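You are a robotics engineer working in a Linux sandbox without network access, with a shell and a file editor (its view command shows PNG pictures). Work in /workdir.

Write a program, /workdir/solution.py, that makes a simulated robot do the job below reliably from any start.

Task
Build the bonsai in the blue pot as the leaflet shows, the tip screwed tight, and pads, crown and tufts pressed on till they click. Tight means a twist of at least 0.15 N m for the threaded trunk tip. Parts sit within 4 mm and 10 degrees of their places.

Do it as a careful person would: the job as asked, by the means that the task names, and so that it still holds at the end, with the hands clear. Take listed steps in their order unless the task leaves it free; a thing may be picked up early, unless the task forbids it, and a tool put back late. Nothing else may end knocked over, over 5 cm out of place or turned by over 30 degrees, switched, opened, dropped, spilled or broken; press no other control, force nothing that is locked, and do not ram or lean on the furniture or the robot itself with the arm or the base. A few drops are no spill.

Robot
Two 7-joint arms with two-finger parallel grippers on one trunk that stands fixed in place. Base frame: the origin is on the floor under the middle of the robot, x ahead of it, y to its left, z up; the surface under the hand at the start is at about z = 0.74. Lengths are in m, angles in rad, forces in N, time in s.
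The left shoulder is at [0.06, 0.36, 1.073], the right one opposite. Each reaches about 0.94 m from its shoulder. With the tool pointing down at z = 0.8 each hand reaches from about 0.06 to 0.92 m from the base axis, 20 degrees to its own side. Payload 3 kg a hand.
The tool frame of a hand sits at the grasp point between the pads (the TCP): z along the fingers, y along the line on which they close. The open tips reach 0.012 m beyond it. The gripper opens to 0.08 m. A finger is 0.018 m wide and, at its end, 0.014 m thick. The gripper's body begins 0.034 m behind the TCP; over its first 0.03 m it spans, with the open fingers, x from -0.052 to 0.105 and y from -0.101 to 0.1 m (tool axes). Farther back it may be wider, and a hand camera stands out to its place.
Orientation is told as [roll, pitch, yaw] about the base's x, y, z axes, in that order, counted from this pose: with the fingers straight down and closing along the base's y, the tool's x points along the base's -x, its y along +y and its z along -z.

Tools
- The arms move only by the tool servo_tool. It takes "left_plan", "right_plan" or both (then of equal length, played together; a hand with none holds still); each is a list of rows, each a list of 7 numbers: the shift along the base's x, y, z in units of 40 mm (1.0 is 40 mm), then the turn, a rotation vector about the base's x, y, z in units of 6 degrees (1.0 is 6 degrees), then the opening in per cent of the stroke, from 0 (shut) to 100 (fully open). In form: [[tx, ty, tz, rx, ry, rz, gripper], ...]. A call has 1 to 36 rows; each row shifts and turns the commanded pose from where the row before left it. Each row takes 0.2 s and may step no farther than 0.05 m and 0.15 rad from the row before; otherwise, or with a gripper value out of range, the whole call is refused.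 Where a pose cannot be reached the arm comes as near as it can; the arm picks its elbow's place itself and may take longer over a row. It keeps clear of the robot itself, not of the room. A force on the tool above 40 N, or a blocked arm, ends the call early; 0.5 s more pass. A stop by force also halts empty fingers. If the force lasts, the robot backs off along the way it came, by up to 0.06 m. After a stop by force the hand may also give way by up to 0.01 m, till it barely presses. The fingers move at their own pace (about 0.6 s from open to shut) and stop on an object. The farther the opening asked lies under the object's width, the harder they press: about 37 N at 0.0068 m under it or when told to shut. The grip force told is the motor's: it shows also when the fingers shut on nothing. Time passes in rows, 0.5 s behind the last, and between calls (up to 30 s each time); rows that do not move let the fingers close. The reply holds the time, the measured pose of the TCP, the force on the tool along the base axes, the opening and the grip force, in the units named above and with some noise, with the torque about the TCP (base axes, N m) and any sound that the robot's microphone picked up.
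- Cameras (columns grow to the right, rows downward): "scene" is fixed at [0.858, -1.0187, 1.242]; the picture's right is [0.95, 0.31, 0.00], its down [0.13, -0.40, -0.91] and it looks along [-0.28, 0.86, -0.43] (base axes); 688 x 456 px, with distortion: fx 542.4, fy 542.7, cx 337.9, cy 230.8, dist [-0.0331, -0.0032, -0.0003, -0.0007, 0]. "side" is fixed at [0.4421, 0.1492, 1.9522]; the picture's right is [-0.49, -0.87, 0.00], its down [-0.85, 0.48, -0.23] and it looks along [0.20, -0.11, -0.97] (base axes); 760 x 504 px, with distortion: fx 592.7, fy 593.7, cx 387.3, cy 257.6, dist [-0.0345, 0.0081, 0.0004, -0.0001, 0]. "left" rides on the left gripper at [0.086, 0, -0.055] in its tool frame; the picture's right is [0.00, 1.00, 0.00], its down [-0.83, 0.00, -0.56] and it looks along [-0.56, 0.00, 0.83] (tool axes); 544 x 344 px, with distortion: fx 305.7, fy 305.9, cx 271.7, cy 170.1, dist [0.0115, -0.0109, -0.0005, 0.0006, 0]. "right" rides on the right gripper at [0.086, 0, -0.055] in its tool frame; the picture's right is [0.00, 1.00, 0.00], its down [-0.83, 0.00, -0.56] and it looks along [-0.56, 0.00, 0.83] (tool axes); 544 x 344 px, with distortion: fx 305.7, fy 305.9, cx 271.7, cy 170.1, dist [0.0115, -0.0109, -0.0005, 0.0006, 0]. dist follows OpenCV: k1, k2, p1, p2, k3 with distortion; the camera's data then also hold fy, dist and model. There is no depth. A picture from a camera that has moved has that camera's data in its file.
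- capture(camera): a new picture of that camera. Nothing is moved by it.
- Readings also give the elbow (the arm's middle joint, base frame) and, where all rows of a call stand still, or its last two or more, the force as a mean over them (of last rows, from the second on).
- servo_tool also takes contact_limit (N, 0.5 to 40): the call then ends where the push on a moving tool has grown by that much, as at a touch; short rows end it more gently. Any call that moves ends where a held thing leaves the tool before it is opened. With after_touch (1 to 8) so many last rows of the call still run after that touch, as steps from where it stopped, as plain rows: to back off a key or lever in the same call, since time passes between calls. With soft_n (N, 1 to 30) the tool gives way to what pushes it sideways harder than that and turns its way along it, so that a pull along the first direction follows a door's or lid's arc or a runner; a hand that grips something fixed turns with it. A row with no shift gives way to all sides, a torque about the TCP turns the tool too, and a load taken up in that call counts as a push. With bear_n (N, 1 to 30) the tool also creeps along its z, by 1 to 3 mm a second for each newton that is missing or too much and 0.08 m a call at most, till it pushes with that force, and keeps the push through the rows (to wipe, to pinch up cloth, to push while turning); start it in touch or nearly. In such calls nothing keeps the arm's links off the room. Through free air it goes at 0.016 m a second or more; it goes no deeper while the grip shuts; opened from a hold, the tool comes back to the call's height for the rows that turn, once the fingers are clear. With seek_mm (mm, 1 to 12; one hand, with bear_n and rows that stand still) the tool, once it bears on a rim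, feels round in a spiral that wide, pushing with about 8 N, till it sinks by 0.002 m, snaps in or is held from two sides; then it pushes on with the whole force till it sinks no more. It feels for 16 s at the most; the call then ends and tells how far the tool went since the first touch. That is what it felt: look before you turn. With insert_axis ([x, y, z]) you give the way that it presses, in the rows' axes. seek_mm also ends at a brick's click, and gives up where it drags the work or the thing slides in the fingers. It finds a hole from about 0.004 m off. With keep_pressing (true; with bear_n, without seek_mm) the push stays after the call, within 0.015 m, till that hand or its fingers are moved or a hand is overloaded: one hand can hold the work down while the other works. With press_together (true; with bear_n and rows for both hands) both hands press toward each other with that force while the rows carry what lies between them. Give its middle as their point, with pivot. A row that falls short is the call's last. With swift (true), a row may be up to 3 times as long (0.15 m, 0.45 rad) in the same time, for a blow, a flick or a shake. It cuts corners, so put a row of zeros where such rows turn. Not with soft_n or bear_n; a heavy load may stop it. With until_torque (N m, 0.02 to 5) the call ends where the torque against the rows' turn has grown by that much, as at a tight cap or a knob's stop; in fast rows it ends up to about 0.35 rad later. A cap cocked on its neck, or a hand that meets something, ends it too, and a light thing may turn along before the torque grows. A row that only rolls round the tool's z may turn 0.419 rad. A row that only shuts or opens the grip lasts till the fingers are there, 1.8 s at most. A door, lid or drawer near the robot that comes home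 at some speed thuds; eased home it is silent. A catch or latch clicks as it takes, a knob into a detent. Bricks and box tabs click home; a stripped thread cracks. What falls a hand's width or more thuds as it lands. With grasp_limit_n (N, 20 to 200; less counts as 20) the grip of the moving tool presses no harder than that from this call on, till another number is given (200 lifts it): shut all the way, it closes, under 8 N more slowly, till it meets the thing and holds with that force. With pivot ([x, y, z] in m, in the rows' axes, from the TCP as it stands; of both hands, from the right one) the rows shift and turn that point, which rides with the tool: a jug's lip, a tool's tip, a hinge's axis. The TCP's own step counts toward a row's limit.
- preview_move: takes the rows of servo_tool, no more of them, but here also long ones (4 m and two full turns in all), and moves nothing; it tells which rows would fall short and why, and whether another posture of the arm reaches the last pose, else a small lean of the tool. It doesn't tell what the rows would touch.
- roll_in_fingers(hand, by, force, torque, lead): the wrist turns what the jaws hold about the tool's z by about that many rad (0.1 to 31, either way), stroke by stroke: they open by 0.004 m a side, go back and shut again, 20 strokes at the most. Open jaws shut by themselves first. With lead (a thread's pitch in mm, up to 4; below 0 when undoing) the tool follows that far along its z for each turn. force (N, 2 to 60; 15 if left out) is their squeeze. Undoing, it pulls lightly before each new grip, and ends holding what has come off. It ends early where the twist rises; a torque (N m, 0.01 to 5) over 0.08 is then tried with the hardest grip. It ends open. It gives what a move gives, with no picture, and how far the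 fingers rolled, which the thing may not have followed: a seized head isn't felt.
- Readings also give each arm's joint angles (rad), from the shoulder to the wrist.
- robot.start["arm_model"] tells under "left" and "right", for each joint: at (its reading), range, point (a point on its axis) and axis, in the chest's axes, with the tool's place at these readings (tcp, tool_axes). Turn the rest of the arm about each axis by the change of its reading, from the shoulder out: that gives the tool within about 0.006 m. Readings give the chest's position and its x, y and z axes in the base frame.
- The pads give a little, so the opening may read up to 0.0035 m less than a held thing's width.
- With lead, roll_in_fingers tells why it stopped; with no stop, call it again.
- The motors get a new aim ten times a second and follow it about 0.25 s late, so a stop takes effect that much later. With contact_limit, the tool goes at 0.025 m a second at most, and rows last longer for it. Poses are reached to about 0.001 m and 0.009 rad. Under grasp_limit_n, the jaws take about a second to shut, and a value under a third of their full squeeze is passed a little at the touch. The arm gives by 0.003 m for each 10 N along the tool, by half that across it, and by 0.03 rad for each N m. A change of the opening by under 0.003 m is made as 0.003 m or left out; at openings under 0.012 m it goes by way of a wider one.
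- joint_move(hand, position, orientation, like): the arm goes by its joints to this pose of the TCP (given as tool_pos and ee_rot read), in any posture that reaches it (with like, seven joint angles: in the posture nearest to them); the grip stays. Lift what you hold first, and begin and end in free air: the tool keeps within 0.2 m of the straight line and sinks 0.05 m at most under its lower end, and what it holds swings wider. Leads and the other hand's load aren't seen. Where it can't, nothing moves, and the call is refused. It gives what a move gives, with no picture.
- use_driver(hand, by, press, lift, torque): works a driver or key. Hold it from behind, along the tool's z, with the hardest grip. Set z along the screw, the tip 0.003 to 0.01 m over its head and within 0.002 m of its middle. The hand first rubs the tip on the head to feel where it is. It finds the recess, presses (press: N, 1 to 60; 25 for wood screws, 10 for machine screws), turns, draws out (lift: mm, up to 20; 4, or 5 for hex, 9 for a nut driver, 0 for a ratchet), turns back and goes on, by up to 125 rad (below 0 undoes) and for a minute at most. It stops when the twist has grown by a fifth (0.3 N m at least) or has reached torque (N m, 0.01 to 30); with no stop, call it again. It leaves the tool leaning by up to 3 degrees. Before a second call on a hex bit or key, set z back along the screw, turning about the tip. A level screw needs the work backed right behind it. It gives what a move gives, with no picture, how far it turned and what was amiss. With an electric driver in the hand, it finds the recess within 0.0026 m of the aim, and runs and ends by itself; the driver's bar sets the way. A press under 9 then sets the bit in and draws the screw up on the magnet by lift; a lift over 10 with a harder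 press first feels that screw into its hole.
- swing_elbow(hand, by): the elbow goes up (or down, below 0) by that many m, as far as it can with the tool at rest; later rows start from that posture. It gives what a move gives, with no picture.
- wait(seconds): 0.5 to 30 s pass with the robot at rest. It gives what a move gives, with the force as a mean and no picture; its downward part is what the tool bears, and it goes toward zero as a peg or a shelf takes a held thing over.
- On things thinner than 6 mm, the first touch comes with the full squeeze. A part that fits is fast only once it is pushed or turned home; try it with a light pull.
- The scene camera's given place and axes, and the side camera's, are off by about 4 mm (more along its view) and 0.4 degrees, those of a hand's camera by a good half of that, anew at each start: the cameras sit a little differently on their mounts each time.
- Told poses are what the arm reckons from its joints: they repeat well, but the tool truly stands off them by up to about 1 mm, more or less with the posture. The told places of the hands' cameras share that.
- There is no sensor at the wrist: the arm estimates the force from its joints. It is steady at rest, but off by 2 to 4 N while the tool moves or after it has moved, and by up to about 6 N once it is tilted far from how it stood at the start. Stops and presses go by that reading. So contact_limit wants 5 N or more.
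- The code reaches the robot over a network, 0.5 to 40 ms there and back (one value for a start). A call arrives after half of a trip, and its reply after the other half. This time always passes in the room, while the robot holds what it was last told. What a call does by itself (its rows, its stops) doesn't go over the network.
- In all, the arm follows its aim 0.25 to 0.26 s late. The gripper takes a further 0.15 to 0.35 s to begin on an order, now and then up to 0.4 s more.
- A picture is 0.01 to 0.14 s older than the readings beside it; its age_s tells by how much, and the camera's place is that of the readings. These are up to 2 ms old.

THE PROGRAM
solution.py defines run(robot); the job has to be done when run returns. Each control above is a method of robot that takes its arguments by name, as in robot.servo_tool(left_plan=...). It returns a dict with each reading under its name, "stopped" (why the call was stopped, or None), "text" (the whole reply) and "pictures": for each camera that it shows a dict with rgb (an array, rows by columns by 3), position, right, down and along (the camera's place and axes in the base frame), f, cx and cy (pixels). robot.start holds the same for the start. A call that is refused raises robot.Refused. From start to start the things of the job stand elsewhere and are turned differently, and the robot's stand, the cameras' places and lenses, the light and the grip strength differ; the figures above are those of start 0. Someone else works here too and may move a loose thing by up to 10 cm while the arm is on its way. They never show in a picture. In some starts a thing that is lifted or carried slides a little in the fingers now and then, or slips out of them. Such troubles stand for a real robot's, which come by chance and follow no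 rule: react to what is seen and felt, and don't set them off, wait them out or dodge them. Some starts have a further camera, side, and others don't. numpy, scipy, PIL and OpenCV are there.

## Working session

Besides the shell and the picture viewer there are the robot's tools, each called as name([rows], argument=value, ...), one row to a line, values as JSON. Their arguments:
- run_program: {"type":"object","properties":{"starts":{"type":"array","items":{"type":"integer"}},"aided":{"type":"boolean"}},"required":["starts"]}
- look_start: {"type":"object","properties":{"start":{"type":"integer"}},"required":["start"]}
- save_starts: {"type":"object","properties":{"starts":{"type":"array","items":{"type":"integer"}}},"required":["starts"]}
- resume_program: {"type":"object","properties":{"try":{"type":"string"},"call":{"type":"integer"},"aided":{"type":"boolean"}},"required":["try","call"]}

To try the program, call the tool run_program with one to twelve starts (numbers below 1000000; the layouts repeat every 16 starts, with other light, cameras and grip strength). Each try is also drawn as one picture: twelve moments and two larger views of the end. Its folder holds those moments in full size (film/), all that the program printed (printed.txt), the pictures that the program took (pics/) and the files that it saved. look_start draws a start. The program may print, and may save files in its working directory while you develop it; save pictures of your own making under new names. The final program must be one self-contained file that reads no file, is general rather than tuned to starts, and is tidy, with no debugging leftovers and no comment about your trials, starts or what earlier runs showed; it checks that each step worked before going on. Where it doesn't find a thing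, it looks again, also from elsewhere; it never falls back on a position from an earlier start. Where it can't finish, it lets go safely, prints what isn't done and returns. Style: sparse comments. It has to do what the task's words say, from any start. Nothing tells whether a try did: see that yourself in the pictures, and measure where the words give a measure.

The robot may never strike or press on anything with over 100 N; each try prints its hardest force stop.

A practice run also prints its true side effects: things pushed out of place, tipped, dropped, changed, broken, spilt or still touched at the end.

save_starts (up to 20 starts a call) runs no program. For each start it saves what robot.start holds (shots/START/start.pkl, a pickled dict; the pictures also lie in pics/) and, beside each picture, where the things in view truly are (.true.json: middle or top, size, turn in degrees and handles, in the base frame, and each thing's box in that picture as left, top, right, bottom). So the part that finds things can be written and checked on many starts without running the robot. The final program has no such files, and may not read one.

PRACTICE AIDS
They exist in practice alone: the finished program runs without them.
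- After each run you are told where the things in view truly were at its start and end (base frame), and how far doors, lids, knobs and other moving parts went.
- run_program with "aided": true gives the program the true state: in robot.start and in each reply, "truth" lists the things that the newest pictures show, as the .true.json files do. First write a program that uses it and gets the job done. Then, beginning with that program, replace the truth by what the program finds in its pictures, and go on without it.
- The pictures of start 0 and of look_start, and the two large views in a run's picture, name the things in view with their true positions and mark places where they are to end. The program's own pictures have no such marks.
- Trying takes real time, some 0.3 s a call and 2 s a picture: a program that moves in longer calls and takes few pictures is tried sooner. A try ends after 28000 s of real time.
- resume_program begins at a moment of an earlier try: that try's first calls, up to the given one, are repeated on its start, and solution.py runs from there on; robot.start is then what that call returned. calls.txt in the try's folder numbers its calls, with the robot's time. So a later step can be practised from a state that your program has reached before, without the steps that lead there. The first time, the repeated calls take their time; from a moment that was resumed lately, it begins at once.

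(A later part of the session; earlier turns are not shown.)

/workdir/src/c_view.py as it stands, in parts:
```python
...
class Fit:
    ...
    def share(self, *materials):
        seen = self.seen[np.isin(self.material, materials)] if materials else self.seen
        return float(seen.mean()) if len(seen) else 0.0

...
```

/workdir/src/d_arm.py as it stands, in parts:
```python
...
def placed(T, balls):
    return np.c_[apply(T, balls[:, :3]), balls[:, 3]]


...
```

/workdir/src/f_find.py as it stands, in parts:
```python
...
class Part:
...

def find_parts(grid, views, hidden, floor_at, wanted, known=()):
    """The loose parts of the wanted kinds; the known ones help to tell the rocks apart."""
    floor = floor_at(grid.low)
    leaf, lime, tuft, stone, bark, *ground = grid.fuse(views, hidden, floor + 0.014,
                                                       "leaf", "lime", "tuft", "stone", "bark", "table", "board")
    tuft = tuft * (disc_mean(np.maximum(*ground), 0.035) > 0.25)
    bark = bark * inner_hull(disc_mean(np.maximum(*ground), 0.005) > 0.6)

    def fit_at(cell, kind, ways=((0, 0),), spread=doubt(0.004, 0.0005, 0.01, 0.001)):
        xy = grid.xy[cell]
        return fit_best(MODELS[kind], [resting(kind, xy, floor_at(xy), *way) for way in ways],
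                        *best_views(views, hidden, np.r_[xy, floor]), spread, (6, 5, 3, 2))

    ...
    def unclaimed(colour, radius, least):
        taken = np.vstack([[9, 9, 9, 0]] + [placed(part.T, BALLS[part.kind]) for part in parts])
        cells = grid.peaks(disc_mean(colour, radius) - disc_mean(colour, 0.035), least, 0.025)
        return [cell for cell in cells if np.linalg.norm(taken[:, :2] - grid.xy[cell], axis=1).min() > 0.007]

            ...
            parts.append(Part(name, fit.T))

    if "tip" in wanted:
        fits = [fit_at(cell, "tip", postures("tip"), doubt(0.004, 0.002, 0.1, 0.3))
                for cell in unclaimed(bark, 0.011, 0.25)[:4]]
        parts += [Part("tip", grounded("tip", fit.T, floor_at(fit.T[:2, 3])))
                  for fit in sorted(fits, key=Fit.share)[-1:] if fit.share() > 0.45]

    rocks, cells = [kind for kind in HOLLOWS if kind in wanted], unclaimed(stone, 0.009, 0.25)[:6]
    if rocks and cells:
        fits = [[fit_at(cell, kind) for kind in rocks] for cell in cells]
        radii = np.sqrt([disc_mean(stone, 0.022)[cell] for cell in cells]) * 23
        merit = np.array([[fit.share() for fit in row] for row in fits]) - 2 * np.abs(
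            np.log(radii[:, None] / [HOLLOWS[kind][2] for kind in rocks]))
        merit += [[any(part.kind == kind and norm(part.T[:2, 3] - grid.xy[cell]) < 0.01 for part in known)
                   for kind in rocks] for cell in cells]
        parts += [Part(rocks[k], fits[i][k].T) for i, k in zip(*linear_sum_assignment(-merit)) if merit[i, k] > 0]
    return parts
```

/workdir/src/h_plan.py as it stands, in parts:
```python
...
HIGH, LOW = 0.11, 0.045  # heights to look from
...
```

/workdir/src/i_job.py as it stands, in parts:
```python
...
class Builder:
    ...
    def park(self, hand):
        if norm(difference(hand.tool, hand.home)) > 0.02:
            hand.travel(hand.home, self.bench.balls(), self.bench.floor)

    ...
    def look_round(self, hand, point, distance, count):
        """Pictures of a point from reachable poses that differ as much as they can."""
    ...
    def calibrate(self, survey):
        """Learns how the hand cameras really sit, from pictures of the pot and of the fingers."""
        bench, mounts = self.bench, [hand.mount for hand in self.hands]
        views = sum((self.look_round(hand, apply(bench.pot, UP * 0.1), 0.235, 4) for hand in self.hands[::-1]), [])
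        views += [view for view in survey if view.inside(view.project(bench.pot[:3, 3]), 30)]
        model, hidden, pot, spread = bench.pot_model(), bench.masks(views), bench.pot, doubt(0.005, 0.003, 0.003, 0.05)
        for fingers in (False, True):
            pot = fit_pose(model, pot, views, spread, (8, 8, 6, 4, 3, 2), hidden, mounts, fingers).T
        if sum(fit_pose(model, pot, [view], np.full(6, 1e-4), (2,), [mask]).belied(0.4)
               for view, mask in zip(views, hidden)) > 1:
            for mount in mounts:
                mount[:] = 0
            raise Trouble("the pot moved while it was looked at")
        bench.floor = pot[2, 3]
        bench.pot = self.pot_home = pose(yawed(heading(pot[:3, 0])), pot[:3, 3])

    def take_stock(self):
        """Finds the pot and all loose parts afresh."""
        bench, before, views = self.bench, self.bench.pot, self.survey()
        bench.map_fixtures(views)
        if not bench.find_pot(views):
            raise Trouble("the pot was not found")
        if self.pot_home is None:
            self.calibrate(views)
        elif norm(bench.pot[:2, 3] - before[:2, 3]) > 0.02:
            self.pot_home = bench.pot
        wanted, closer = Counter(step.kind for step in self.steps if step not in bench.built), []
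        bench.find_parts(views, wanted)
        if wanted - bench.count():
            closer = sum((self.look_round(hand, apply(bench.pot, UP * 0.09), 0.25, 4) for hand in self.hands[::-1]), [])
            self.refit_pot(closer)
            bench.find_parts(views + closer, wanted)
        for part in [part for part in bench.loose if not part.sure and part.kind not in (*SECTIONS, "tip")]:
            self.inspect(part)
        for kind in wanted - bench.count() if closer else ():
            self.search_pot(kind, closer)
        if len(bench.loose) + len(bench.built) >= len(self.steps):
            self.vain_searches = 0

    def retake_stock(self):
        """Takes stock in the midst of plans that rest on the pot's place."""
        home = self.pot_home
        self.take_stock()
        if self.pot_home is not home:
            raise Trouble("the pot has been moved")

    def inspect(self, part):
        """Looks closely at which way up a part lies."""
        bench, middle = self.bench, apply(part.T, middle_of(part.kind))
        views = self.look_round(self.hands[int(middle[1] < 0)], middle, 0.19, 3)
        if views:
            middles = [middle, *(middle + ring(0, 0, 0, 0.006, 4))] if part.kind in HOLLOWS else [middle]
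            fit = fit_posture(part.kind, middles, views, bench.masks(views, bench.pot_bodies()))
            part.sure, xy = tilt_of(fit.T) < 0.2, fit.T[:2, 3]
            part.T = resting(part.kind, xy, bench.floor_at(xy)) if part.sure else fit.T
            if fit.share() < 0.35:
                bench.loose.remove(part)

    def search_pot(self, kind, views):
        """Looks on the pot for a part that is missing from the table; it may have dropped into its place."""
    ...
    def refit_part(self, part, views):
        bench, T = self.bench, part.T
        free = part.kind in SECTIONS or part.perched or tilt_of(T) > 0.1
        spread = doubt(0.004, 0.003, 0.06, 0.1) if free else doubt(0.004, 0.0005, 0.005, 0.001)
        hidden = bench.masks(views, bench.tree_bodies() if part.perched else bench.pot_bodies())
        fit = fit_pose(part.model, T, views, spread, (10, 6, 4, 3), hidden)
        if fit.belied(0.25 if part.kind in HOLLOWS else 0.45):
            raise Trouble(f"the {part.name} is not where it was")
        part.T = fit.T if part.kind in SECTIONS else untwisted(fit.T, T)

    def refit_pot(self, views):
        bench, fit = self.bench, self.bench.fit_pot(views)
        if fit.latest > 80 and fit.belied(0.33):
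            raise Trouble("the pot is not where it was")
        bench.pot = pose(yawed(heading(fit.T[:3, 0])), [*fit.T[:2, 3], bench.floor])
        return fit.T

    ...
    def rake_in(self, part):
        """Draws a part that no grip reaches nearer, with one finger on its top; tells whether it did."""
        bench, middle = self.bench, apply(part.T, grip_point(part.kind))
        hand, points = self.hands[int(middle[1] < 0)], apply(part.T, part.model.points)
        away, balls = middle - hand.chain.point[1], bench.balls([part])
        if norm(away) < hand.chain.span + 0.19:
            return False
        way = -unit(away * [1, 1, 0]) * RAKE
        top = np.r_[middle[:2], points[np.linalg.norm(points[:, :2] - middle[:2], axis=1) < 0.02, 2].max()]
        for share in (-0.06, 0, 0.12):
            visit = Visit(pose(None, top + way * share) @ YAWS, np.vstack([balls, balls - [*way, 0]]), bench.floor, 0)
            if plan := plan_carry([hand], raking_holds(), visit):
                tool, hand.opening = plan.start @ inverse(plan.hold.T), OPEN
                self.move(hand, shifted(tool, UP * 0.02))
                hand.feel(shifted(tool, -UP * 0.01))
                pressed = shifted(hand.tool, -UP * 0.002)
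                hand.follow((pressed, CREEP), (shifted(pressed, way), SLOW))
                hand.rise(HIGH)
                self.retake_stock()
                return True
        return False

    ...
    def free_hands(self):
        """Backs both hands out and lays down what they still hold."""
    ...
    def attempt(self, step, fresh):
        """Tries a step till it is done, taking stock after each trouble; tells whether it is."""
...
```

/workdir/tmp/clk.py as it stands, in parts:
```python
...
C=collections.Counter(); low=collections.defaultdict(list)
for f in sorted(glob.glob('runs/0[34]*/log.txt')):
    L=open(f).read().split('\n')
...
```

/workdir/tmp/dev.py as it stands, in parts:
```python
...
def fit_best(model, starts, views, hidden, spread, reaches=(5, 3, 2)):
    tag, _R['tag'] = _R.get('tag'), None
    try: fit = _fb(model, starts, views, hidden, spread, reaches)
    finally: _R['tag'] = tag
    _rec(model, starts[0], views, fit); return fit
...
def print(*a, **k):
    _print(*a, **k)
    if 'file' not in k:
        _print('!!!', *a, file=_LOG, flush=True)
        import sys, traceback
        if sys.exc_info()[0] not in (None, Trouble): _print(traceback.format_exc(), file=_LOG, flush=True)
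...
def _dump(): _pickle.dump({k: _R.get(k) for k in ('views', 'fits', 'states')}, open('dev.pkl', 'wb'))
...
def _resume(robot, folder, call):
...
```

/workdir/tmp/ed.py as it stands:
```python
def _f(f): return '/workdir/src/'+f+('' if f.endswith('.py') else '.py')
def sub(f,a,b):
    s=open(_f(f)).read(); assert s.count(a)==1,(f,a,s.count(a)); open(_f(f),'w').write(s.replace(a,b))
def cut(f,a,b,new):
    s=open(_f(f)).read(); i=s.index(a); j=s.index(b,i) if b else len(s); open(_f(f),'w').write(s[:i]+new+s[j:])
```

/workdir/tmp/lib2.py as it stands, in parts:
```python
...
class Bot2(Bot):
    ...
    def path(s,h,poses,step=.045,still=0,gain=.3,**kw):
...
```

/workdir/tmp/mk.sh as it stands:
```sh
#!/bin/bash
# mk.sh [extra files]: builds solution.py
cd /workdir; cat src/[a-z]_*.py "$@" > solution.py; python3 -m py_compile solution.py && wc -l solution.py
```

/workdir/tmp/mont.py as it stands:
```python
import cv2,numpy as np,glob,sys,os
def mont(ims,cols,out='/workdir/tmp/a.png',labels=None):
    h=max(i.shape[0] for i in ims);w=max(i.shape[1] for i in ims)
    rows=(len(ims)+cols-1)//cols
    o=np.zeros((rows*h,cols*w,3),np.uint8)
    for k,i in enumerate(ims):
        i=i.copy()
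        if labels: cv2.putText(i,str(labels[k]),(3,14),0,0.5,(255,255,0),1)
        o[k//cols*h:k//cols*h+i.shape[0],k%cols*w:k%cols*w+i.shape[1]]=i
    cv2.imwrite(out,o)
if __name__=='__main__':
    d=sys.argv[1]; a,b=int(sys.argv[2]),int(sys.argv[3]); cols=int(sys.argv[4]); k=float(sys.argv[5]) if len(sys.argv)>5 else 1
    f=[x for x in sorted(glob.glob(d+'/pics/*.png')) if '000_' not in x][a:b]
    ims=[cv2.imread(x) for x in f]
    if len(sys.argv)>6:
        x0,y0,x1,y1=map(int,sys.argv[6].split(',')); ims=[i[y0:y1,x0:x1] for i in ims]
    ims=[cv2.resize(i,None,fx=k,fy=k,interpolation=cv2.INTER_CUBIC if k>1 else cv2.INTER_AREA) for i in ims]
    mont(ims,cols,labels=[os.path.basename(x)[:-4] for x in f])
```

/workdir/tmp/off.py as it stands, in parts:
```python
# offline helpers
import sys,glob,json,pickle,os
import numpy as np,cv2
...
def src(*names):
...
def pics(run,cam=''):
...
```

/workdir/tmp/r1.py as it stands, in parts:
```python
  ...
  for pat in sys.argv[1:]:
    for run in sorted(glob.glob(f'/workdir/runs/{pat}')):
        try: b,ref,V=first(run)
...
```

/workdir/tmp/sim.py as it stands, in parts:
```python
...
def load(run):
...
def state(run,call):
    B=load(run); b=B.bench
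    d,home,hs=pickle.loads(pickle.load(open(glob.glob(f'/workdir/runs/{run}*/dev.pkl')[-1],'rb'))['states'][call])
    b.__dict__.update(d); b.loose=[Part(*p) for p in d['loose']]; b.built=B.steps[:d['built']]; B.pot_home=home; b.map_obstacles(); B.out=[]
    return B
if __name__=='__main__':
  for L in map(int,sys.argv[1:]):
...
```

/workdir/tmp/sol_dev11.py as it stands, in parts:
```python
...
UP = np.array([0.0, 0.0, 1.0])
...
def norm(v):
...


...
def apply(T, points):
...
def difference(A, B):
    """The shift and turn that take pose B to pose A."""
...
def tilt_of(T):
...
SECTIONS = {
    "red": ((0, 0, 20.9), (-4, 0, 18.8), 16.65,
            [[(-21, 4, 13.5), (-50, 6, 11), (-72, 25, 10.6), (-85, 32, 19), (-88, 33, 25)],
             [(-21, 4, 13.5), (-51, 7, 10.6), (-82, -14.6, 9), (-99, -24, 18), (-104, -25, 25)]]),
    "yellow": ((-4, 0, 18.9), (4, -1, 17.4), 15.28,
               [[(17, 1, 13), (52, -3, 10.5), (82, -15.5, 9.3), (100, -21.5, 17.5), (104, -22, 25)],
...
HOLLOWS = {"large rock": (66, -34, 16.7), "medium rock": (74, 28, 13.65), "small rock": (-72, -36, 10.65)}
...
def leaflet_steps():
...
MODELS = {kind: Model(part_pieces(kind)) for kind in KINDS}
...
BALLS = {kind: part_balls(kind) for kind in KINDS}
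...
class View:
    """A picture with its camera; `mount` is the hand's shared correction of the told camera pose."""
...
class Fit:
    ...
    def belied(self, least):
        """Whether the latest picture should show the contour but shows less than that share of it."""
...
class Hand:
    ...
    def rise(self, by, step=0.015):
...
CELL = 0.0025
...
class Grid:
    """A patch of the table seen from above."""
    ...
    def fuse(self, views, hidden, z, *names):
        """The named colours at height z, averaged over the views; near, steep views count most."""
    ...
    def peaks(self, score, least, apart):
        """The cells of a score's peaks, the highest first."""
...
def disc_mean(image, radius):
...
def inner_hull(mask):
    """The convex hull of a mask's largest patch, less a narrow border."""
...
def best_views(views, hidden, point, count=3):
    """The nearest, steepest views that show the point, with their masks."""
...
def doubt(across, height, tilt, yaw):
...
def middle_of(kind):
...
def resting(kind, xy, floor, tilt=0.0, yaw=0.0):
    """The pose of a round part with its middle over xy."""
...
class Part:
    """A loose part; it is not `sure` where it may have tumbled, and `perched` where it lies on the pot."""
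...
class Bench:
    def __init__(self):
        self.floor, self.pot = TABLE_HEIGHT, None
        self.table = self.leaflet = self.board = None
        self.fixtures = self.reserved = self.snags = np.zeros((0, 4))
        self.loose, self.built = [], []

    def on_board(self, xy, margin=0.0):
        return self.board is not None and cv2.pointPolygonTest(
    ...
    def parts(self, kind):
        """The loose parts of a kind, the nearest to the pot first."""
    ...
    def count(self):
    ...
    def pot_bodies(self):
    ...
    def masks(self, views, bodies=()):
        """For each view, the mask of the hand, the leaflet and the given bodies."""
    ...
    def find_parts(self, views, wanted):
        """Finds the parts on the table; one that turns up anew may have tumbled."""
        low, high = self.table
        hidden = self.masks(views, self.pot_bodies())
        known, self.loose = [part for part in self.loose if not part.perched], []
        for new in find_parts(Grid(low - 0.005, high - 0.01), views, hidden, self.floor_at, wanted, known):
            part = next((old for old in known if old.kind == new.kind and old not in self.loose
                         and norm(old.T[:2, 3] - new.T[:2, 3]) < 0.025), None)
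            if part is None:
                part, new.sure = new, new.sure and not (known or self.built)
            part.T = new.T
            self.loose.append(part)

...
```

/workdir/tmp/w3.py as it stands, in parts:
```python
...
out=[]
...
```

View /workdir/tmp/a.png

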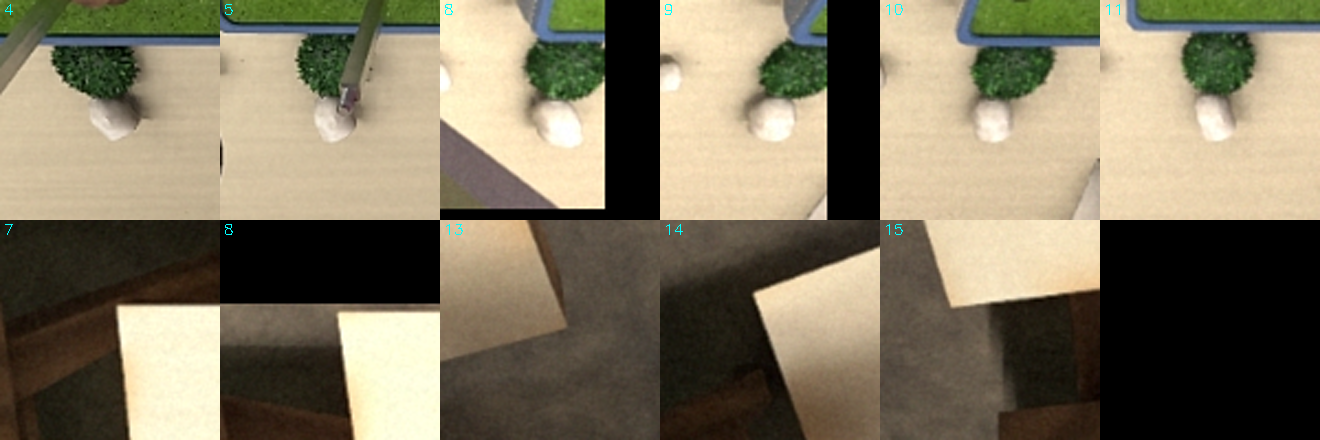

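```bash
cd /workdir/tmp && sed -n 1,24p ../src/c_view.py; cat > w4.py <<'EOF'
from w3 import *
views=out[:12]
print(b.table, b.floor, [v.gain for v in views[::6]])
low,high=b.table; grid=Grid(low-.005,high-.01); hidden=b.masks(views,b.pot_bodies())
stone,table,board=grid.fuse(views,hidden,b.floor+.014,'stone','table','board')
sc=disc_mean(stone,.009)-disc_mean(stone,.035)
for cell in grid.peaks(sc,.15,.025):
    xy=grid.xy[cell]; r=np.sqrt(disc_mean(stone,.022)[cell])*23
    sh=[fit_best(MODELS[k],[resting(k,xy,b.floor)],*best_views(views,hidden,np.r_[xy,b.floor]),doubt(0.004, 0.0005, 0.01, 0.001),(6,5,3,2)).share() for k in HOLLOWS]
    print(xy,round(sc[cell],2),round(r,1),np.round(sh,2),'ground',disc_mean(np.maximum(table,board),.035)[cell].round(2))
print([HOLLOWS[k][2] for k in HOLLOWS])
cv2.imwrite('a.png',cv2.resize(np.uint8(255*np.vstack([stone[::-1,::-1],np.maximum(table,board)[::-1,::-1]])),None,fx=2,fy=2))
EOF
python3 w4.py
```

```text
# ---------------------------------------------------------------- pictures and edge fitting

MOUNT_SPREAD = np.array([0.003, 0.003, 0.003, 0.005, 0.005, 0.005, 0.0015])


def ramp(x, low, high):
    return np.clip((x - low) / (high - low), 0, 1)


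def stone_colour(red, blue, bright):
    """Greyer than the table round about, and not in deep shade."""
    around = [cv2.resize(cv2.medianBlur(np.uint8(np.clip(x[::3, ::3], 0, 255)), 31), x.shape[::-1]).astype(np.float32)
              for x in (blue * 250 + 128, bright * 150)]
    greyer = blue - np.maximum((around[0] - 128) / 250, -0.02)
    return ramp(greyer, 0.02, 0.06) * ramp(np.abs(red), 0.16, 0.1) * ramp(bright * 150 / (around[1] + 1), 0.55, 0.75)


def speckle(bright):
    return cv2.medianBlur(np.abs(bright / cv2.medianBlur(bright, 5) - 1), 5)


# How well pixels have a colour, from their redness, blueness and brightness.
(array([ 0.425, -0.625]), array([1.048, 0.657])) 0.7408453351923544 [array([0.005, 0.005, 0.006]), array([0.005, 0.005, 0.006])]
[ 0.815 -0.12 ] 0.85 11.8 [0.26 0.35 0.7 ] ground 0.97
[ 0.528 -0.   ] 0.79 16.6 [0.53 0.51 0.43] ground 0.98
[ 0.858 -0.025] 0.76 17.0 [0.23 0.49 0.43] ground 0.9
[0.78  0.285] 0.64 13.4 [0.74 0.54 0.61] ground 0.7
[ 0.563 -0.608] 0.63 11.8 [0.04 0.08 0.09] ground 0.61
[ 0.42  -0.475] 0.55 12.4 [0.32 0.29 0.3 ] ground 0.95
[ 0.44  -0.605] 0.44 13.2 [0.16 0.27 0.23] ground 0.64
[ 0.71  -0.605] 0.44 11.7 [0.14 0.13 0.15] ground 0.66
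[ 0.758 -0.608] 0.42 10.0 [0.11 0.1  0.12] ground 0.6
[ 0.96  -0.588] 0.41 16.8 [0.11 0.04 0.06] ground 0.92
[ 0.613 -0.608] 0.41 11.4 [0.05 0.08 0.17] ground 0.62
[ 1.025 -0.583] 0.39 14.8 [0.08 0.07 0.  ] ground 0.95
[ 0.42  -0.553] 0.37 15.4 [0.33 0.26 0.38] ground 0.95
[ 0.42  -0.405] 0.35 12.6 [0.17 0.19 0.31] ground 0.95
[ 0.883 -0.6  ] 0.31 11.8 [0.16 0.2  0.2 ] ground 0.73
[ 0.933 -0.59 ] 0.3 13.3 [0.12 0.04 0.07] ground 0.87
[16.7, 13.65, 10.65]
```

View /workdir/tmp/a.png

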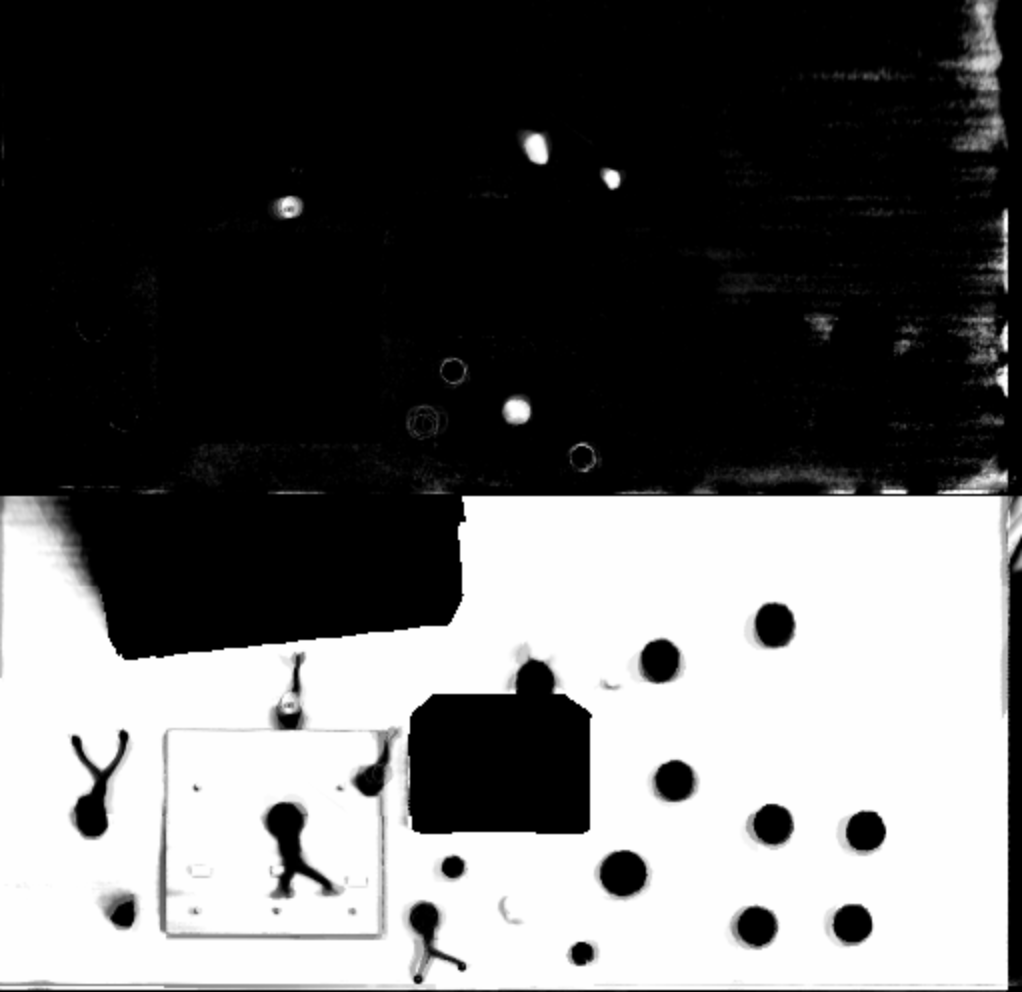

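```bash
cd /workdir/tmp && grep -n -A8 "^def pics" off.py; cat > w5.py <<'EOF'
# all surveys of the recorded runs: rock candidates
from sim import *
def surveys(run):
    D=pickle.load(open(run+'/dev.pkl','rb')); V=D['views']; P=pics(os.path.basename(run)); P=P[len(P)-len(V):]
    log=open(run+'/log.txt').read()
    import re
    calls=[int(x) for x in re.findall(r'\|c(\d+)\] loose',log)]
    starts=[n for n in V if n+11 in V and all(V[n+i][0]==('left' if i<6 else 'right') for i in range(12)) and all(abs(V[n+i][4][2,3]-1.08)<.012 for i in range(12))]
    if len(starts)!=len(calls):
        starts=starts[len(starts)-len(calls):] if len(starts)==len(calls)+1 and 'moved while' in log else starts[:1] if 'moved while' not in log else []
    for n0,call in zip(starts,calls):
        d,home,hs=pickle.loads(D['states'][call])
        b=Bench(); b.__dict__.update(d); ref=[Part(*p) for p in d['loose']]; b.loose=[]; b.built=leaflet_steps()[:d['built']]
        if not any(p.kind in HOLLOWS for p in ref): continue
        out=[]
        for n in range(n0,n0+12):
            h,meta,m,gn,*rest=V[n]; meta=dict(meta); meta['rgb']=cv2.imread(P[n-1])[:,:,::-1]; k=int(h=='right')
            v=View(meta,hs[k][0],hs[k][1],*rest); v.n=n; out.append(v)
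        yield call,b,ref,out
if __name__=='__main__':
  res=[]
  for pat in sys.argv[2:]:
    for run in sorted(glob.glob(f'/workdir/runs/{pat}')):
      try:
        for call,b,ref,views in surveys(run):
            low,high=b.table; grid=Grid(low-.005,high-.01); hidden=b.masks(views,b.pot_bodies())
            stone,table,board=grid.fuse(views,hidden,b.floor+.014,'stone','table','board')
            sc=disc_mean(stone,.009)-disc_mean(stone,.035)
            taken=np.vstack([[9,9,9,0]]+[placed(p.T,BALLS[p.kind]) for p in ref if p.kind not in HOLLOWS])
            hull=inner_hull(disc_mean(np.maximum(table,board),.005)>.6); edge=cv2.distanceTransform(np.pad(hull,1),cv2.DIST_L2,5)[1:-1,1:-1]*CELL
            cells=[c for c in grid.peaks(sc,.25,.025) if np.linalg.norm(taken[:,:2]-grid.xy[c],axis=1).min()>.007][:6]
            for cell in cells:
                xy=grid.xy[cell]; r=np.sqrt(disc_mean(stone,.022)[cell])*23
                sh=[fit_best(MODELS[k],[resting(k,xy,b.floor)],*best_views(views,hidden,np.r_[xy,b.floor]),doubt(0.004, 0.0005, 0.01, 0.001),(6,5,3,2)).share() for k in HOLLOWS]
                m=[p for p in ref if p.kind in HOLLOWS and norm(apply(p.T,middle_of(p.kind))[:2]-xy)<.016]
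                res.append((os.path.basename(run),call,xy,sc[cell],r,sh,edge[cell],m[0].kind if m else None,tilt_of(m[0].T) if m else 0))
      except Exception as e: print(run,repr(e))
  pickle.dump(res,open(sys.argv[1],'wb'))
EOF
(timeout 570 python3 w5.py rk1.pkl '060_*' '055_*' > /dev/null 2>&1 &); timeout 570 python3 w5.py rk2.pkl '058_*' '047_*'; sleep 20; ls -la rk?.pkl
```

```text
13:def pics(run,cam=''):
14-    return [x for x in sorted(glob.glob(f'/workdir/runs/{run}*/pics/*{cam}.png'),key=lambda p:int(os.path.basename(p).split('_')[0])) if '/000_' not in x]
15-from mont import mont
16-def survey(g,s):
17-    f=glob.glob(f'/workdir/runs/*_start{s}/views.pkl')[-1]
18-    m={h:(np.zeros(7),np.ones(3)) for h in ('left','right')}
19-    return [(h,g['View'](p,*m[h],t,w)) for h,p,t,w in pickle.load(open(f,'rb'))]
-rw-r--r-- 1 agent agent 26790 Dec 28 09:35 rk1.pkl
-rw-r--r-- 1 agent agent 27516 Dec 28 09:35 rk2.pkl
```

```bash
cd /workdir/tmp && cat > w6.py <<'EOF'
import pickle,numpy as np
np.set_printoptions(precision=2,suppress=True,linewidth=200)
R=pickle.load(open('rk1.pkl','rb'))+pickle.load(open('rk2.pkl','rb'))
K=['large rock','medium rock','small rock']; r0=[16.7,13.65,10.65]
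print(len(R), len({(r[0],r[1]) for r in R}))
for k in range(3):
    T=[r for r in R if r[7]==K[k] and r[8]<.3]
    for name,f in (('score',lambda r:r[3]),('radius',lambda r:r[4]),('share',lambda r:r[5][k]),('edge',lambda r:r[6]*1e3)):
        print(K[k],name,len(T),np.percentile([f(r) for r in T],[0,3,10,50,90,97,100]))
print('tumbled')
for r in R:
    if r[7] and r[8]>=.3: print(r[0],r[1],r[2],r[7],round(r[3],2),round(r[4],1),np.array(r[5]),round(r[6],3))
F=[r for r in R if r[7] is None]
print('false',len(F))
for name,f in (('score',lambda r:r[3]),('radius',lambda r:r[4]),('share',lambda r:max(r[5])),('edge',lambda r:r[6]*1e3)):
    print(name,np.percentile([f(r) for r in F],[0,3,10,50,90,97,100]))
for r in sorted(F,key=lambda r:-r[3]-max(r[5]))[:16]: print(r[0],r[1],r[2],round(r[3],2),round(r[4],1),np.array(r[5]),round(r[6],3))
print('weak true')
for r in sorted([r for r in R if r[7]],key=lambda r:r[3]+r[5][K.index(r[7])])[:10]: print(r[0],r[1],r[2],r[7],round(r[3],2),round(r[4],1),np.array(r[5]),round(r[6],3))
EOF
python3 w6.py
```

```text
321 93
large rock score 78 [0.65 0.72 0.73 0.77 0.79 0.79 0.8 ]
large rock radius 78 [14.24 15.62 16.07 16.62 17.16 17.32 17.51]
large rock share 78 [0.36 0.4  0.44 0.58 0.71 0.75 0.83]
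large rock edge 78 [ 62.5   65.    74.25 113.75 158.25 172.67 292.5 ]
medium rock score 77 [0.78 0.79 0.81 0.84 0.85 0.86 0.87]
medium rock radius 77 [12.47 12.59 13.   13.55 14.29 14.91 15.3 ]
medium rock share 77 [0.32 0.35 0.42 0.62 0.77 0.81 0.83]
medium rock edge 77 [  7.5  15.7  32.  105.  287.5 307.2 310. ]
small rock score 93 [0.66 0.77 0.8  0.83 0.86 0.87 0.87]
small rock radius 93 [ 9.39 10.23 10.37 10.77 11.67 11.82 12.18]
small rock share 93 [0.29 0.43 0.51 0.68 0.8  0.85 0.91]
small rock edge 93 [ 35.   35.   80.  167.5 257.5 272.4 300. ]
tumbled
058_start147 263 [ 0.5  -0.55] medium rock 0.87 13.0 [0.3  0.73 0.57] 0.059
058_start147 347 [ 0.82 -0.45] medium rock 0.79 16.8 [0.49 0.56 0.57] 0.152
false 71
score [0.25 0.26 0.27 0.43 0.63 0.67 0.78]
radius [ 5.35  5.95  7.14  8.44 11.29 12.53 12.89]
share [0.   0.   0.06 0.17 0.36 0.4  0.44]
edge [  0.    0.    0.   45.   77.5 100.  100. ]
058_start145 51 [0.89 0.01] 0.67 11.0 [0.06 0.15 0.42] 0.072
058_start145 140 [0.89 0.01] 0.67 11.5 [0.06 0.1  0.4 ] 0.078
058_start145 218 [0.89 0.01] 0.66 10.9 [0.09 0.19 0.36] 0.072
055_start129 51 [0.89 0.01] 0.78 12.9 [0.12 0.21 0.18] 0.07
058_start145 285 [0.89 0.01] 0.63 10.8 [0.   0.12 0.25] 0.075
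055_start129 51 [0.27 0.32] 0.49 9.6 [0.36 0.38 0.27] 0.0
060_start158 51 [0.98 0.2 ] 0.51 8.4 [0.12 0.1  0.33] 0.052
055_start136 49 [0.9  0.13] 0.66 9.8 [0.13 0.   0.17] 0.1
060_start152 50 [0.9  0.13] 0.59 9.0 [0.18 0.   0.22] 0.1
060_start153 55 [ 0.97 -0.03] 0.5 8.3 [0.   0.13 0.32] 0.067
055_start135 49 [0.93 0.14] 0.63 8.9 [0.   0.   0.15] 0.078
060_start152 98 [0.9  0.13] 0.59 9.1 [0.17 0.05 0.14] 0.1
055_start127 51 [0.99 0.18] 0.53 8.5 [0.09 0.06 0.22] 0.045
047_start114 53 [1.04 0.05] 0.69 10.3 [0.06 0.   0.  ] 0.0
055_start129 51 [ 0.27 -0.12] 0.48 9.8 [0.23 0.27 0.21] 0.0
055_start126 374 [0.98 0.2 ] 0.4 8.4 [0.2  0.11 0.33] 0.052
weak true
058_start148 168 [ 0.63 -0.13] large rock 0.74 16.3 [0.36 0.41 0.42] 0.155
058_start144 51 [ 0.51 -0.07] small rock 0.85 10.9 [0.16 0.33 0.29] 0.035
058_start146 94 [ 0.69 -0.39] medium rock 0.84 13.4 [0.23 0.32 0.59] 0.265
058_start146 48 [ 0.69 -0.39] medium rock 0.84 13.4 [0.25 0.32 0.61] 0.265
055_start135 94 [0.4 0.1] large rock 0.76 16.9 [0.39 0.49 0.41] 0.065
055_start132 239 [ 0.63 -0.12] large rock 0.74 16.5 [0.42 0.53 0.45] 0.155
047_start116 227 [ 0.64 -0.03] small rock 0.77 10.4 [0.22 0.27 0.4 ] 0.165
058_start138 51 [ 0.53 -0.03] large rock 0.78 16.9 [0.39 0.42 0.47] 0.148
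058_start139 54 [0.55 0.05] large rock 0.77 17.3 [0.42 0.46 0.43] 0.125
060_start155 49 [0.55 0.05] large rock 0.77 16.9 [0.42 0.58 0.23] 0.128
```

```bash
cd /workdir/tmp && python3 - <<'EOF'
from ed import *
sub('f_find','''def find_parts(grid, views, hidden, floor_at, wanted, known=()):
    """The loose parts of the wanted kinds; the known ones help to tell the rocks apart."""''','''def find_parts(grid, views, hidden, floor_at, wanted, known, phantoms):
    """The loose parts of the wanted kinds, but none at the phantoms; the known ones help to tell the rocks apart."""''')
cut('f_find','''    rocks, cells = [kind for kind in HOLLOWS if kind in wanted]''','''    return parts
''','''    rocks, cells = [kind for kind in HOLLOWS if kind in wanted], unclaimed(stone, 0.009, 0.25)
    cells = [cell for cell in cells if all(norm(grid.xy[cell] - xy) > 0.025 for xy in phantoms)][:6]
    if rocks and cells:
        fits, at = [[fit_at(cell, kind) for kind in rocks] for cell in cells], tuple(np.transpose(cells))
        shares = np.array([[fit.share() for fit in row] for row in fits])
        likeness = (disc_mean(stone, 0.009) - disc_mean(stone, 0.035))[at] + shares.max(1)
        sizes = np.sqrt(disc_mean(stone, 0.022)[at])[:, None] * 23 / [HOLLOWS[kind][2] for kind in rocks]
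        merit = shares + 2 * likeness[:, None] - 2 * np.abs(np.log(sizes))
        merit += [[any(part.kind == kind and norm(part.T[:2, 3] - grid.xy[cell]) < 0.01 for part in known)
                   for kind in rocks] for cell in cells]
        parts += [Part(rocks[k], fits[i][k].T) for i, k in zip(*linear_sum_assignment(-merit)) if likeness[i] > 0.8]
''')
sub('g_bench','''        self.loose, self.built = [], []
''','''        self.loose, self.built = [], []
        self.phantoms = []  # places that only looked like a part from afar
''')
sub('g_bench','''        for new in find_parts(Grid(low - 0.005, high - 0.01), views, hidden, self.floor_at, wanted, known):
''','''        grid = Grid(low - 0.005, high - 0.01)
        for new in find_parts(grid, views, hidden, self.floor_at, wanted, known, self.phantoms):
''')
cut('i_job','''        wanted, closer = Counter(''','''        if len(bench.loose) + len(bench.built) >= len(self.steps):''','''        wanted, bench.phantoms = Counter(step.kind for step in self.steps if step not in bench.built), []
        self.list_parts(views, wanted)
        if wanted - bench.count():
            closer = sum((self.look_round(hand, apply(bench.pot, UP * 0.09), 0.25, 4) for hand in self.hands[::-1]), [])
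            self.refit_pot(closer)
            self.list_parts(views + closer, wanted)
            for kind in wanted - bench.count():
                self.search_pot(kind, closer)
''')
sub('i_job','''    def inspect(self, part):''','''    def list_parts(self, views, wanted):
        self.bench.find_parts(views, wanted)
        for part in [part for part in self.bench.loose if not part.sure and part.kind not in (*SECTIONS, "tip")]:
            self.inspect(part)

    def inspect(self, part):''')
sub('i_job','''            if fit.share() < 0.35:
                bench.loose.remove(part)
''','''            if fit.share() < 0.35:
                bench.loose.remove(part)
                bench.phantoms.append(middle[:2])
''')
sub('i_job','''        if fit.belied(0.25 if part.kind in HOLLOWS else 0.45):
''','''        if fit.belied(0.25 if part.kind in HOLLOWS else 0.45):
            bench.loose.remove(part)
''')
EOF
tail -16 ../src/f_find.py; grep -n -A36 "def take_stock" ../src/i_job.py; cat > w7.py <<'EOF'
from w3 import *
b.find_parts(out[:12],Counter(s.kind for s in leaflet_steps()))
print([(p.kind,p.T[:2,3],p.sure) for p in b.loose if p.kind in HOLLOWS],len(b.loose))
b.loose=[]; b.find_parts(out[:12],Counter(s.kind for s in leaflet_steps()))
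print([(p.kind,p.T[:2,3],p.sure) for p in b.loose if p.kind in HOLLOWS],len(b.loose))
EOF
python3 w7.py
```

```text
                for cell in unclaimed(bark, 0.011, 0.25)[:4]]
        parts += [Part("tip", grounded("tip", fit.T, floor_at(fit.T[:2, 3])))
                  for fit in sorted(fits, key=Fit.share)[-1:] if fit.share() > 0.45]

    rocks, cells = [kind for kind in HOLLOWS if kind in wanted], unclaimed(stone, 0.009, 0.25)
    cells = [cell for cell in cells if all(norm(grid.xy[cell] - xy) > 0.025 for xy in phantoms)][:6]
    if rocks and cells:
        fits, at = [[fit_at(cell, kind) for kind in rocks] for cell in cells], tuple(np.transpose(cells))
        shares = np.array([[fit.share() for fit in row] for row in fits])
        likeness = (disc_mean(stone, 0.009) - disc_mean(stone, 0.035))[at] + shares.max(1)
        sizes = np.sqrt(disc_mean(stone, 0.022)[at])[:, None] * 23 / [HOLLOWS[kind][2] for kind in rocks]
        merit = shares + 2 * likeness[:, None] - 2 * np.abs(np.log(sizes))
        merit += [[any(part.kind == kind and norm(part.T[:2, 3] - grid.xy[cell]) < 0.01 for part in known)
                   for kind in rocks] for cell in cells]
        parts += [Part(rocks[k], fits[i][k].T) for i, k in zip(*linear_sum_assignment(-merit)) if likeness[i] > 0.8]
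    return parts
83:    def take_stock(self):
84-        """Finds the pot and all loose parts afresh."""
85-        bench, before, views = self.bench, self.bench.pot, self.survey()
86-        bench.map_fixtures(views)
87-        if not bench.find_pot(views):
88-            raise Trouble("the pot was not found")
89-        if self.pot_home is None:
90-            self.calibrate(views)
91-        elif norm(bench.pot[:2, 3] - before[:2, 3]) > 0.02:
92-            self.pot_home = bench.pot
93-        wanted, bench.phantoms = Counter(step.kind for step in self.steps if step not in bench.built), []
94-        self.list_parts(views, wanted)
95-        if wanted - bench.count():
96-            closer = sum((self.look_round(hand, apply(bench.pot, UP * 0.09), 0.25, 4) for hand in self.hands[::-1]), [])
97-            self.refit_pot(closer)
98-            self.list_parts(views + closer, wanted)
99-            for kind in wanted - bench.count():
100-                self.search_pot(kind, closer)
101-        if len(bench.loose) + len(bench.built) >= len(self.steps):
102-            self.vain_searches = 0
103-
104-    def retake_stock(self):
105-        """Takes stock in the midst of plans that rest on the pot's place."""
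106-        home = self.pot_home
107-        self.take_stock()
108-        if self.pot_home is not home:
109-            raise Trouble("the pot has been moved")
110-
111-    def list_parts(self, views, wanted):
112-        self.bench.find_parts(views, wanted)
113-        for part in [part for part in self.bench.loose if not part.sure and part.kind not in (*SECTIONS, "tip")]:
114-            self.inspect(part)
115-
116-    def inspect(self, part):
117-        """Looks closely at which way up a part lies."""
118-        bench, middle = self.bench, apply(part.T, middle_of(part.kind))
119-        views = self.look_round(self.hands[int(middle[1] < 0)], middle, 0.19, 3)
[('small rock', array([ 0.814, -0.118]), True), ('large rock', array([ 0.525, -0.001]), True), ('medium rock', array([ 0.855, -0.025]), True)] 20
[('small rock', array([ 0.814, -0.118]), True), ('large rock', array([ 0.525, -0.001]), True), ('medium rock', array([ 0.855, -0.025]), True)] 20
```

```bash
cd /workdir/tmp && python3 - <<'EOF'
from ed import *
sub('i_job','''                hand.rise(HIGH)
                self.retake_stock()
''','''                hand.rise(HIGH)
                part.sure = False
                self.retake_stock()
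''')
EOF
cat > r2.py <<'EOF'
from w5 import *
for pat in sys.argv[1:]:
  for run in sorted(glob.glob(f'/workdir/runs/{pat}')):
    for k,(call,b,ref,V) in enumerate(surveys(run)):
        if k>0: break
        b.phantoms=[]
        b.find_parts(V,Counter(s.kind for s in leaflet_steps()[len(b.built):])); bad=[]
        for p in ref:
            q=min(b.parts(p.kind),key=lambda q:norm(q.T[:3,3]-p.T[:3,3]),default=None)
            if q is None: bad.append(('missing',p.kind)); continue
            d=difference(q.T,p.T)
            if norm(d[:3])>.004: bad.append((p.kind,(d[:3]*1e3).round()))
        print(os.path.basename(run)[-3:],len(ref),len(b.loose),bad or '',end='; ',flush=True)
EOF
(timeout 570 python3 r2.py '060_*' '055_*' > s1.txt 2>&1 &); timeout 570 python3 r2.py '058_*' '047_*' > s2.txt 2>&1; sleep 25; cat s1.txt; echo; cat s2.txt
```

```text
150 20 20 ; 151 20 20 ; 152 20 20 ; 153 20 20 ; 154 20 20 ; 155 20 20 ; 156 20 20 ; 157 20 20 ; 158 20 20 ; 159 20 20 ; 160 20 20 ; 163 20 20 ; 126 20 20 ; 127 20 20 ; 128 20 20 ; 129 20 20 ; 130 20 20 ; 131 20 20 ; 132 20 20 ; 133 20 20 ; 134 20 20 ; 135 20 20 ; 136 20 20 ; 137 20 20 ; 
138 20 20 ; 139 20 20 ; 140 20 20 ; 141 20 20 ; 142 20 20 ; 143 20 20 ; 144 20 20 ; 145 20 20 ; 146 20 20 ; 147 20 20 ; 148 20 20 ; 149 20 20 ; 114 20 20 ; 115 20 20 ; 116 20 20 ; 117 20 20 ; 118 20 20 ; 119 20 20 ; 120 20 20 ; 121 20 20 ; 122 20 20 ; 123 20 20 ; 124 20 20 ; 125 20 20 ; 
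```

```bash
cd /workdir && sed -n 48,60p runs/062_start163/calls.txt; cat > tmp/x2.py <<'EOF'
def run(robot):
    B=_resume(robot,'060_start163',47); b=B.bench
    for h in B.hands: h.aim=h.tool
    b.parts('medium rock')[0].sure=False
    try:
        for i,s in enumerate(B.steps[:4]):
            if not B.attempt(s,i>0): break
        B.free_hands()
        for h in B.hands: B.park(h)
    finally: _dump()
EOF
bash tmp/mk.sh tmp/dev.py tmp/x2.py
```

```text
48 85.4 s servo_tool
49 86.7 s swing_elbow
50 92.6 s servo_tool
51 92.7 s capture
52 95.1 s servo_tool
53 95.1 s capture
54 98.6 s servo_tool
55 98.7 s capture
56 100.8 s servo_tool
57 105.8 s servo_tool
58 108.1 s servo_tool
59 108.1 s capture
60 110.1 s servo_tool
2680 solution.py
```

resume_program(try="062_start163", call=56)

```text
start 163: the program ran to its end; ended at 684 s after 308 calls; force stops 0; side effects: none; picture: runs/064_start163/film.png
truly, at the start (base frame, m): glazed pot middle [0.695, 0.02, 0.839], turned -90.0 degrees; large rock middle [0.525, 0.0, 0.76], turned -59.0 degrees; medium rock middle [0.873, -0.017, 0.755], turned 90.0 degrees; small rock middle [0.813, -0.119, 0.753], turned -165.0 degrees; thickest trunk section middle [0.591, 0.277, 0.766], turned 19.0 degrees; thick trunk section middle [0.683, 0.53, 0.755], turned -11.0 degrees; medium trunk section middle [0.484, 0.104, 0.756], turned 102.0 degrees; thin trunk section middle [0.789, 0.277, 0.759], turned 161.0 degrees; thinnest trunk section middle [0.701, 0.175, 0.768], turned -14.0 degrees; blossom tuft middle [0.469, -0.082, 0.75], turned 69.0 degrees; blossom tuft middle [0.576, 0.08, 0.75], turned -85.0 degrees; foliage pad middle [0.504, -0.42, 0.75], turned -44.0 degrees; foliage pad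 middle [0.501, -0.3, 0.75], turned 81.0 degrees; foliage pad middle [0.629, -0.32, 0.75], turned 78.0 degrees; foliage pad middle [0.685, -0.197, 0.75], turned -66.0 degrees; foliage pad middle [0.816, -0.023, 0.75], turned -178.0 degrees
truly, at the end (base frame, m): glazed pot middle [0.694, 0.018, 0.839], turned -89.0 degrees; large rock middle [0.662, -0.047, 0.797], turned -29.0 degrees; medium rock middle [0.723, -0.055, 0.792], turned -22.0 degrees; small rock middle [0.658, 0.091, 0.79], turned -14.0 degrees; thickest trunk section middle [0.591, 0.277, 0.766], turned 19.0 degrees; thick trunk section middle [0.683, 0.53, 0.755], turned -11.0 degrees; medium trunk section middle [0.484, 0.104, 0.756], turned 102.0 degrees; thin trunk section middle [0.789, 0.277, 0.759], turned 161.0 degrees; thinnest trunk section middle [0.701, 0.175, 0.768], turned -14.0 degrees; blossom tuft middle [0.654, -0.006, 0.796], turned 129.0 degrees; blossom tuft middle [0.562, -0.23, 0.75], turned -35.0 degrees; foliage pad middle [0.504, -0.42, 0.75], turned -44.0 degrees; foliage pad middle [0.501, -0.3, 0.75], turned 81.0 degrees; foliage pad middle [0.629, -0.32, 0.75], turned 78.0 degrees; foliage pad middle [0.685, -0.197, 0.75], turned -66.0 degrees; foliage pad middle [0.77, -0.26, 0.75], turned -177.0 degrees
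```

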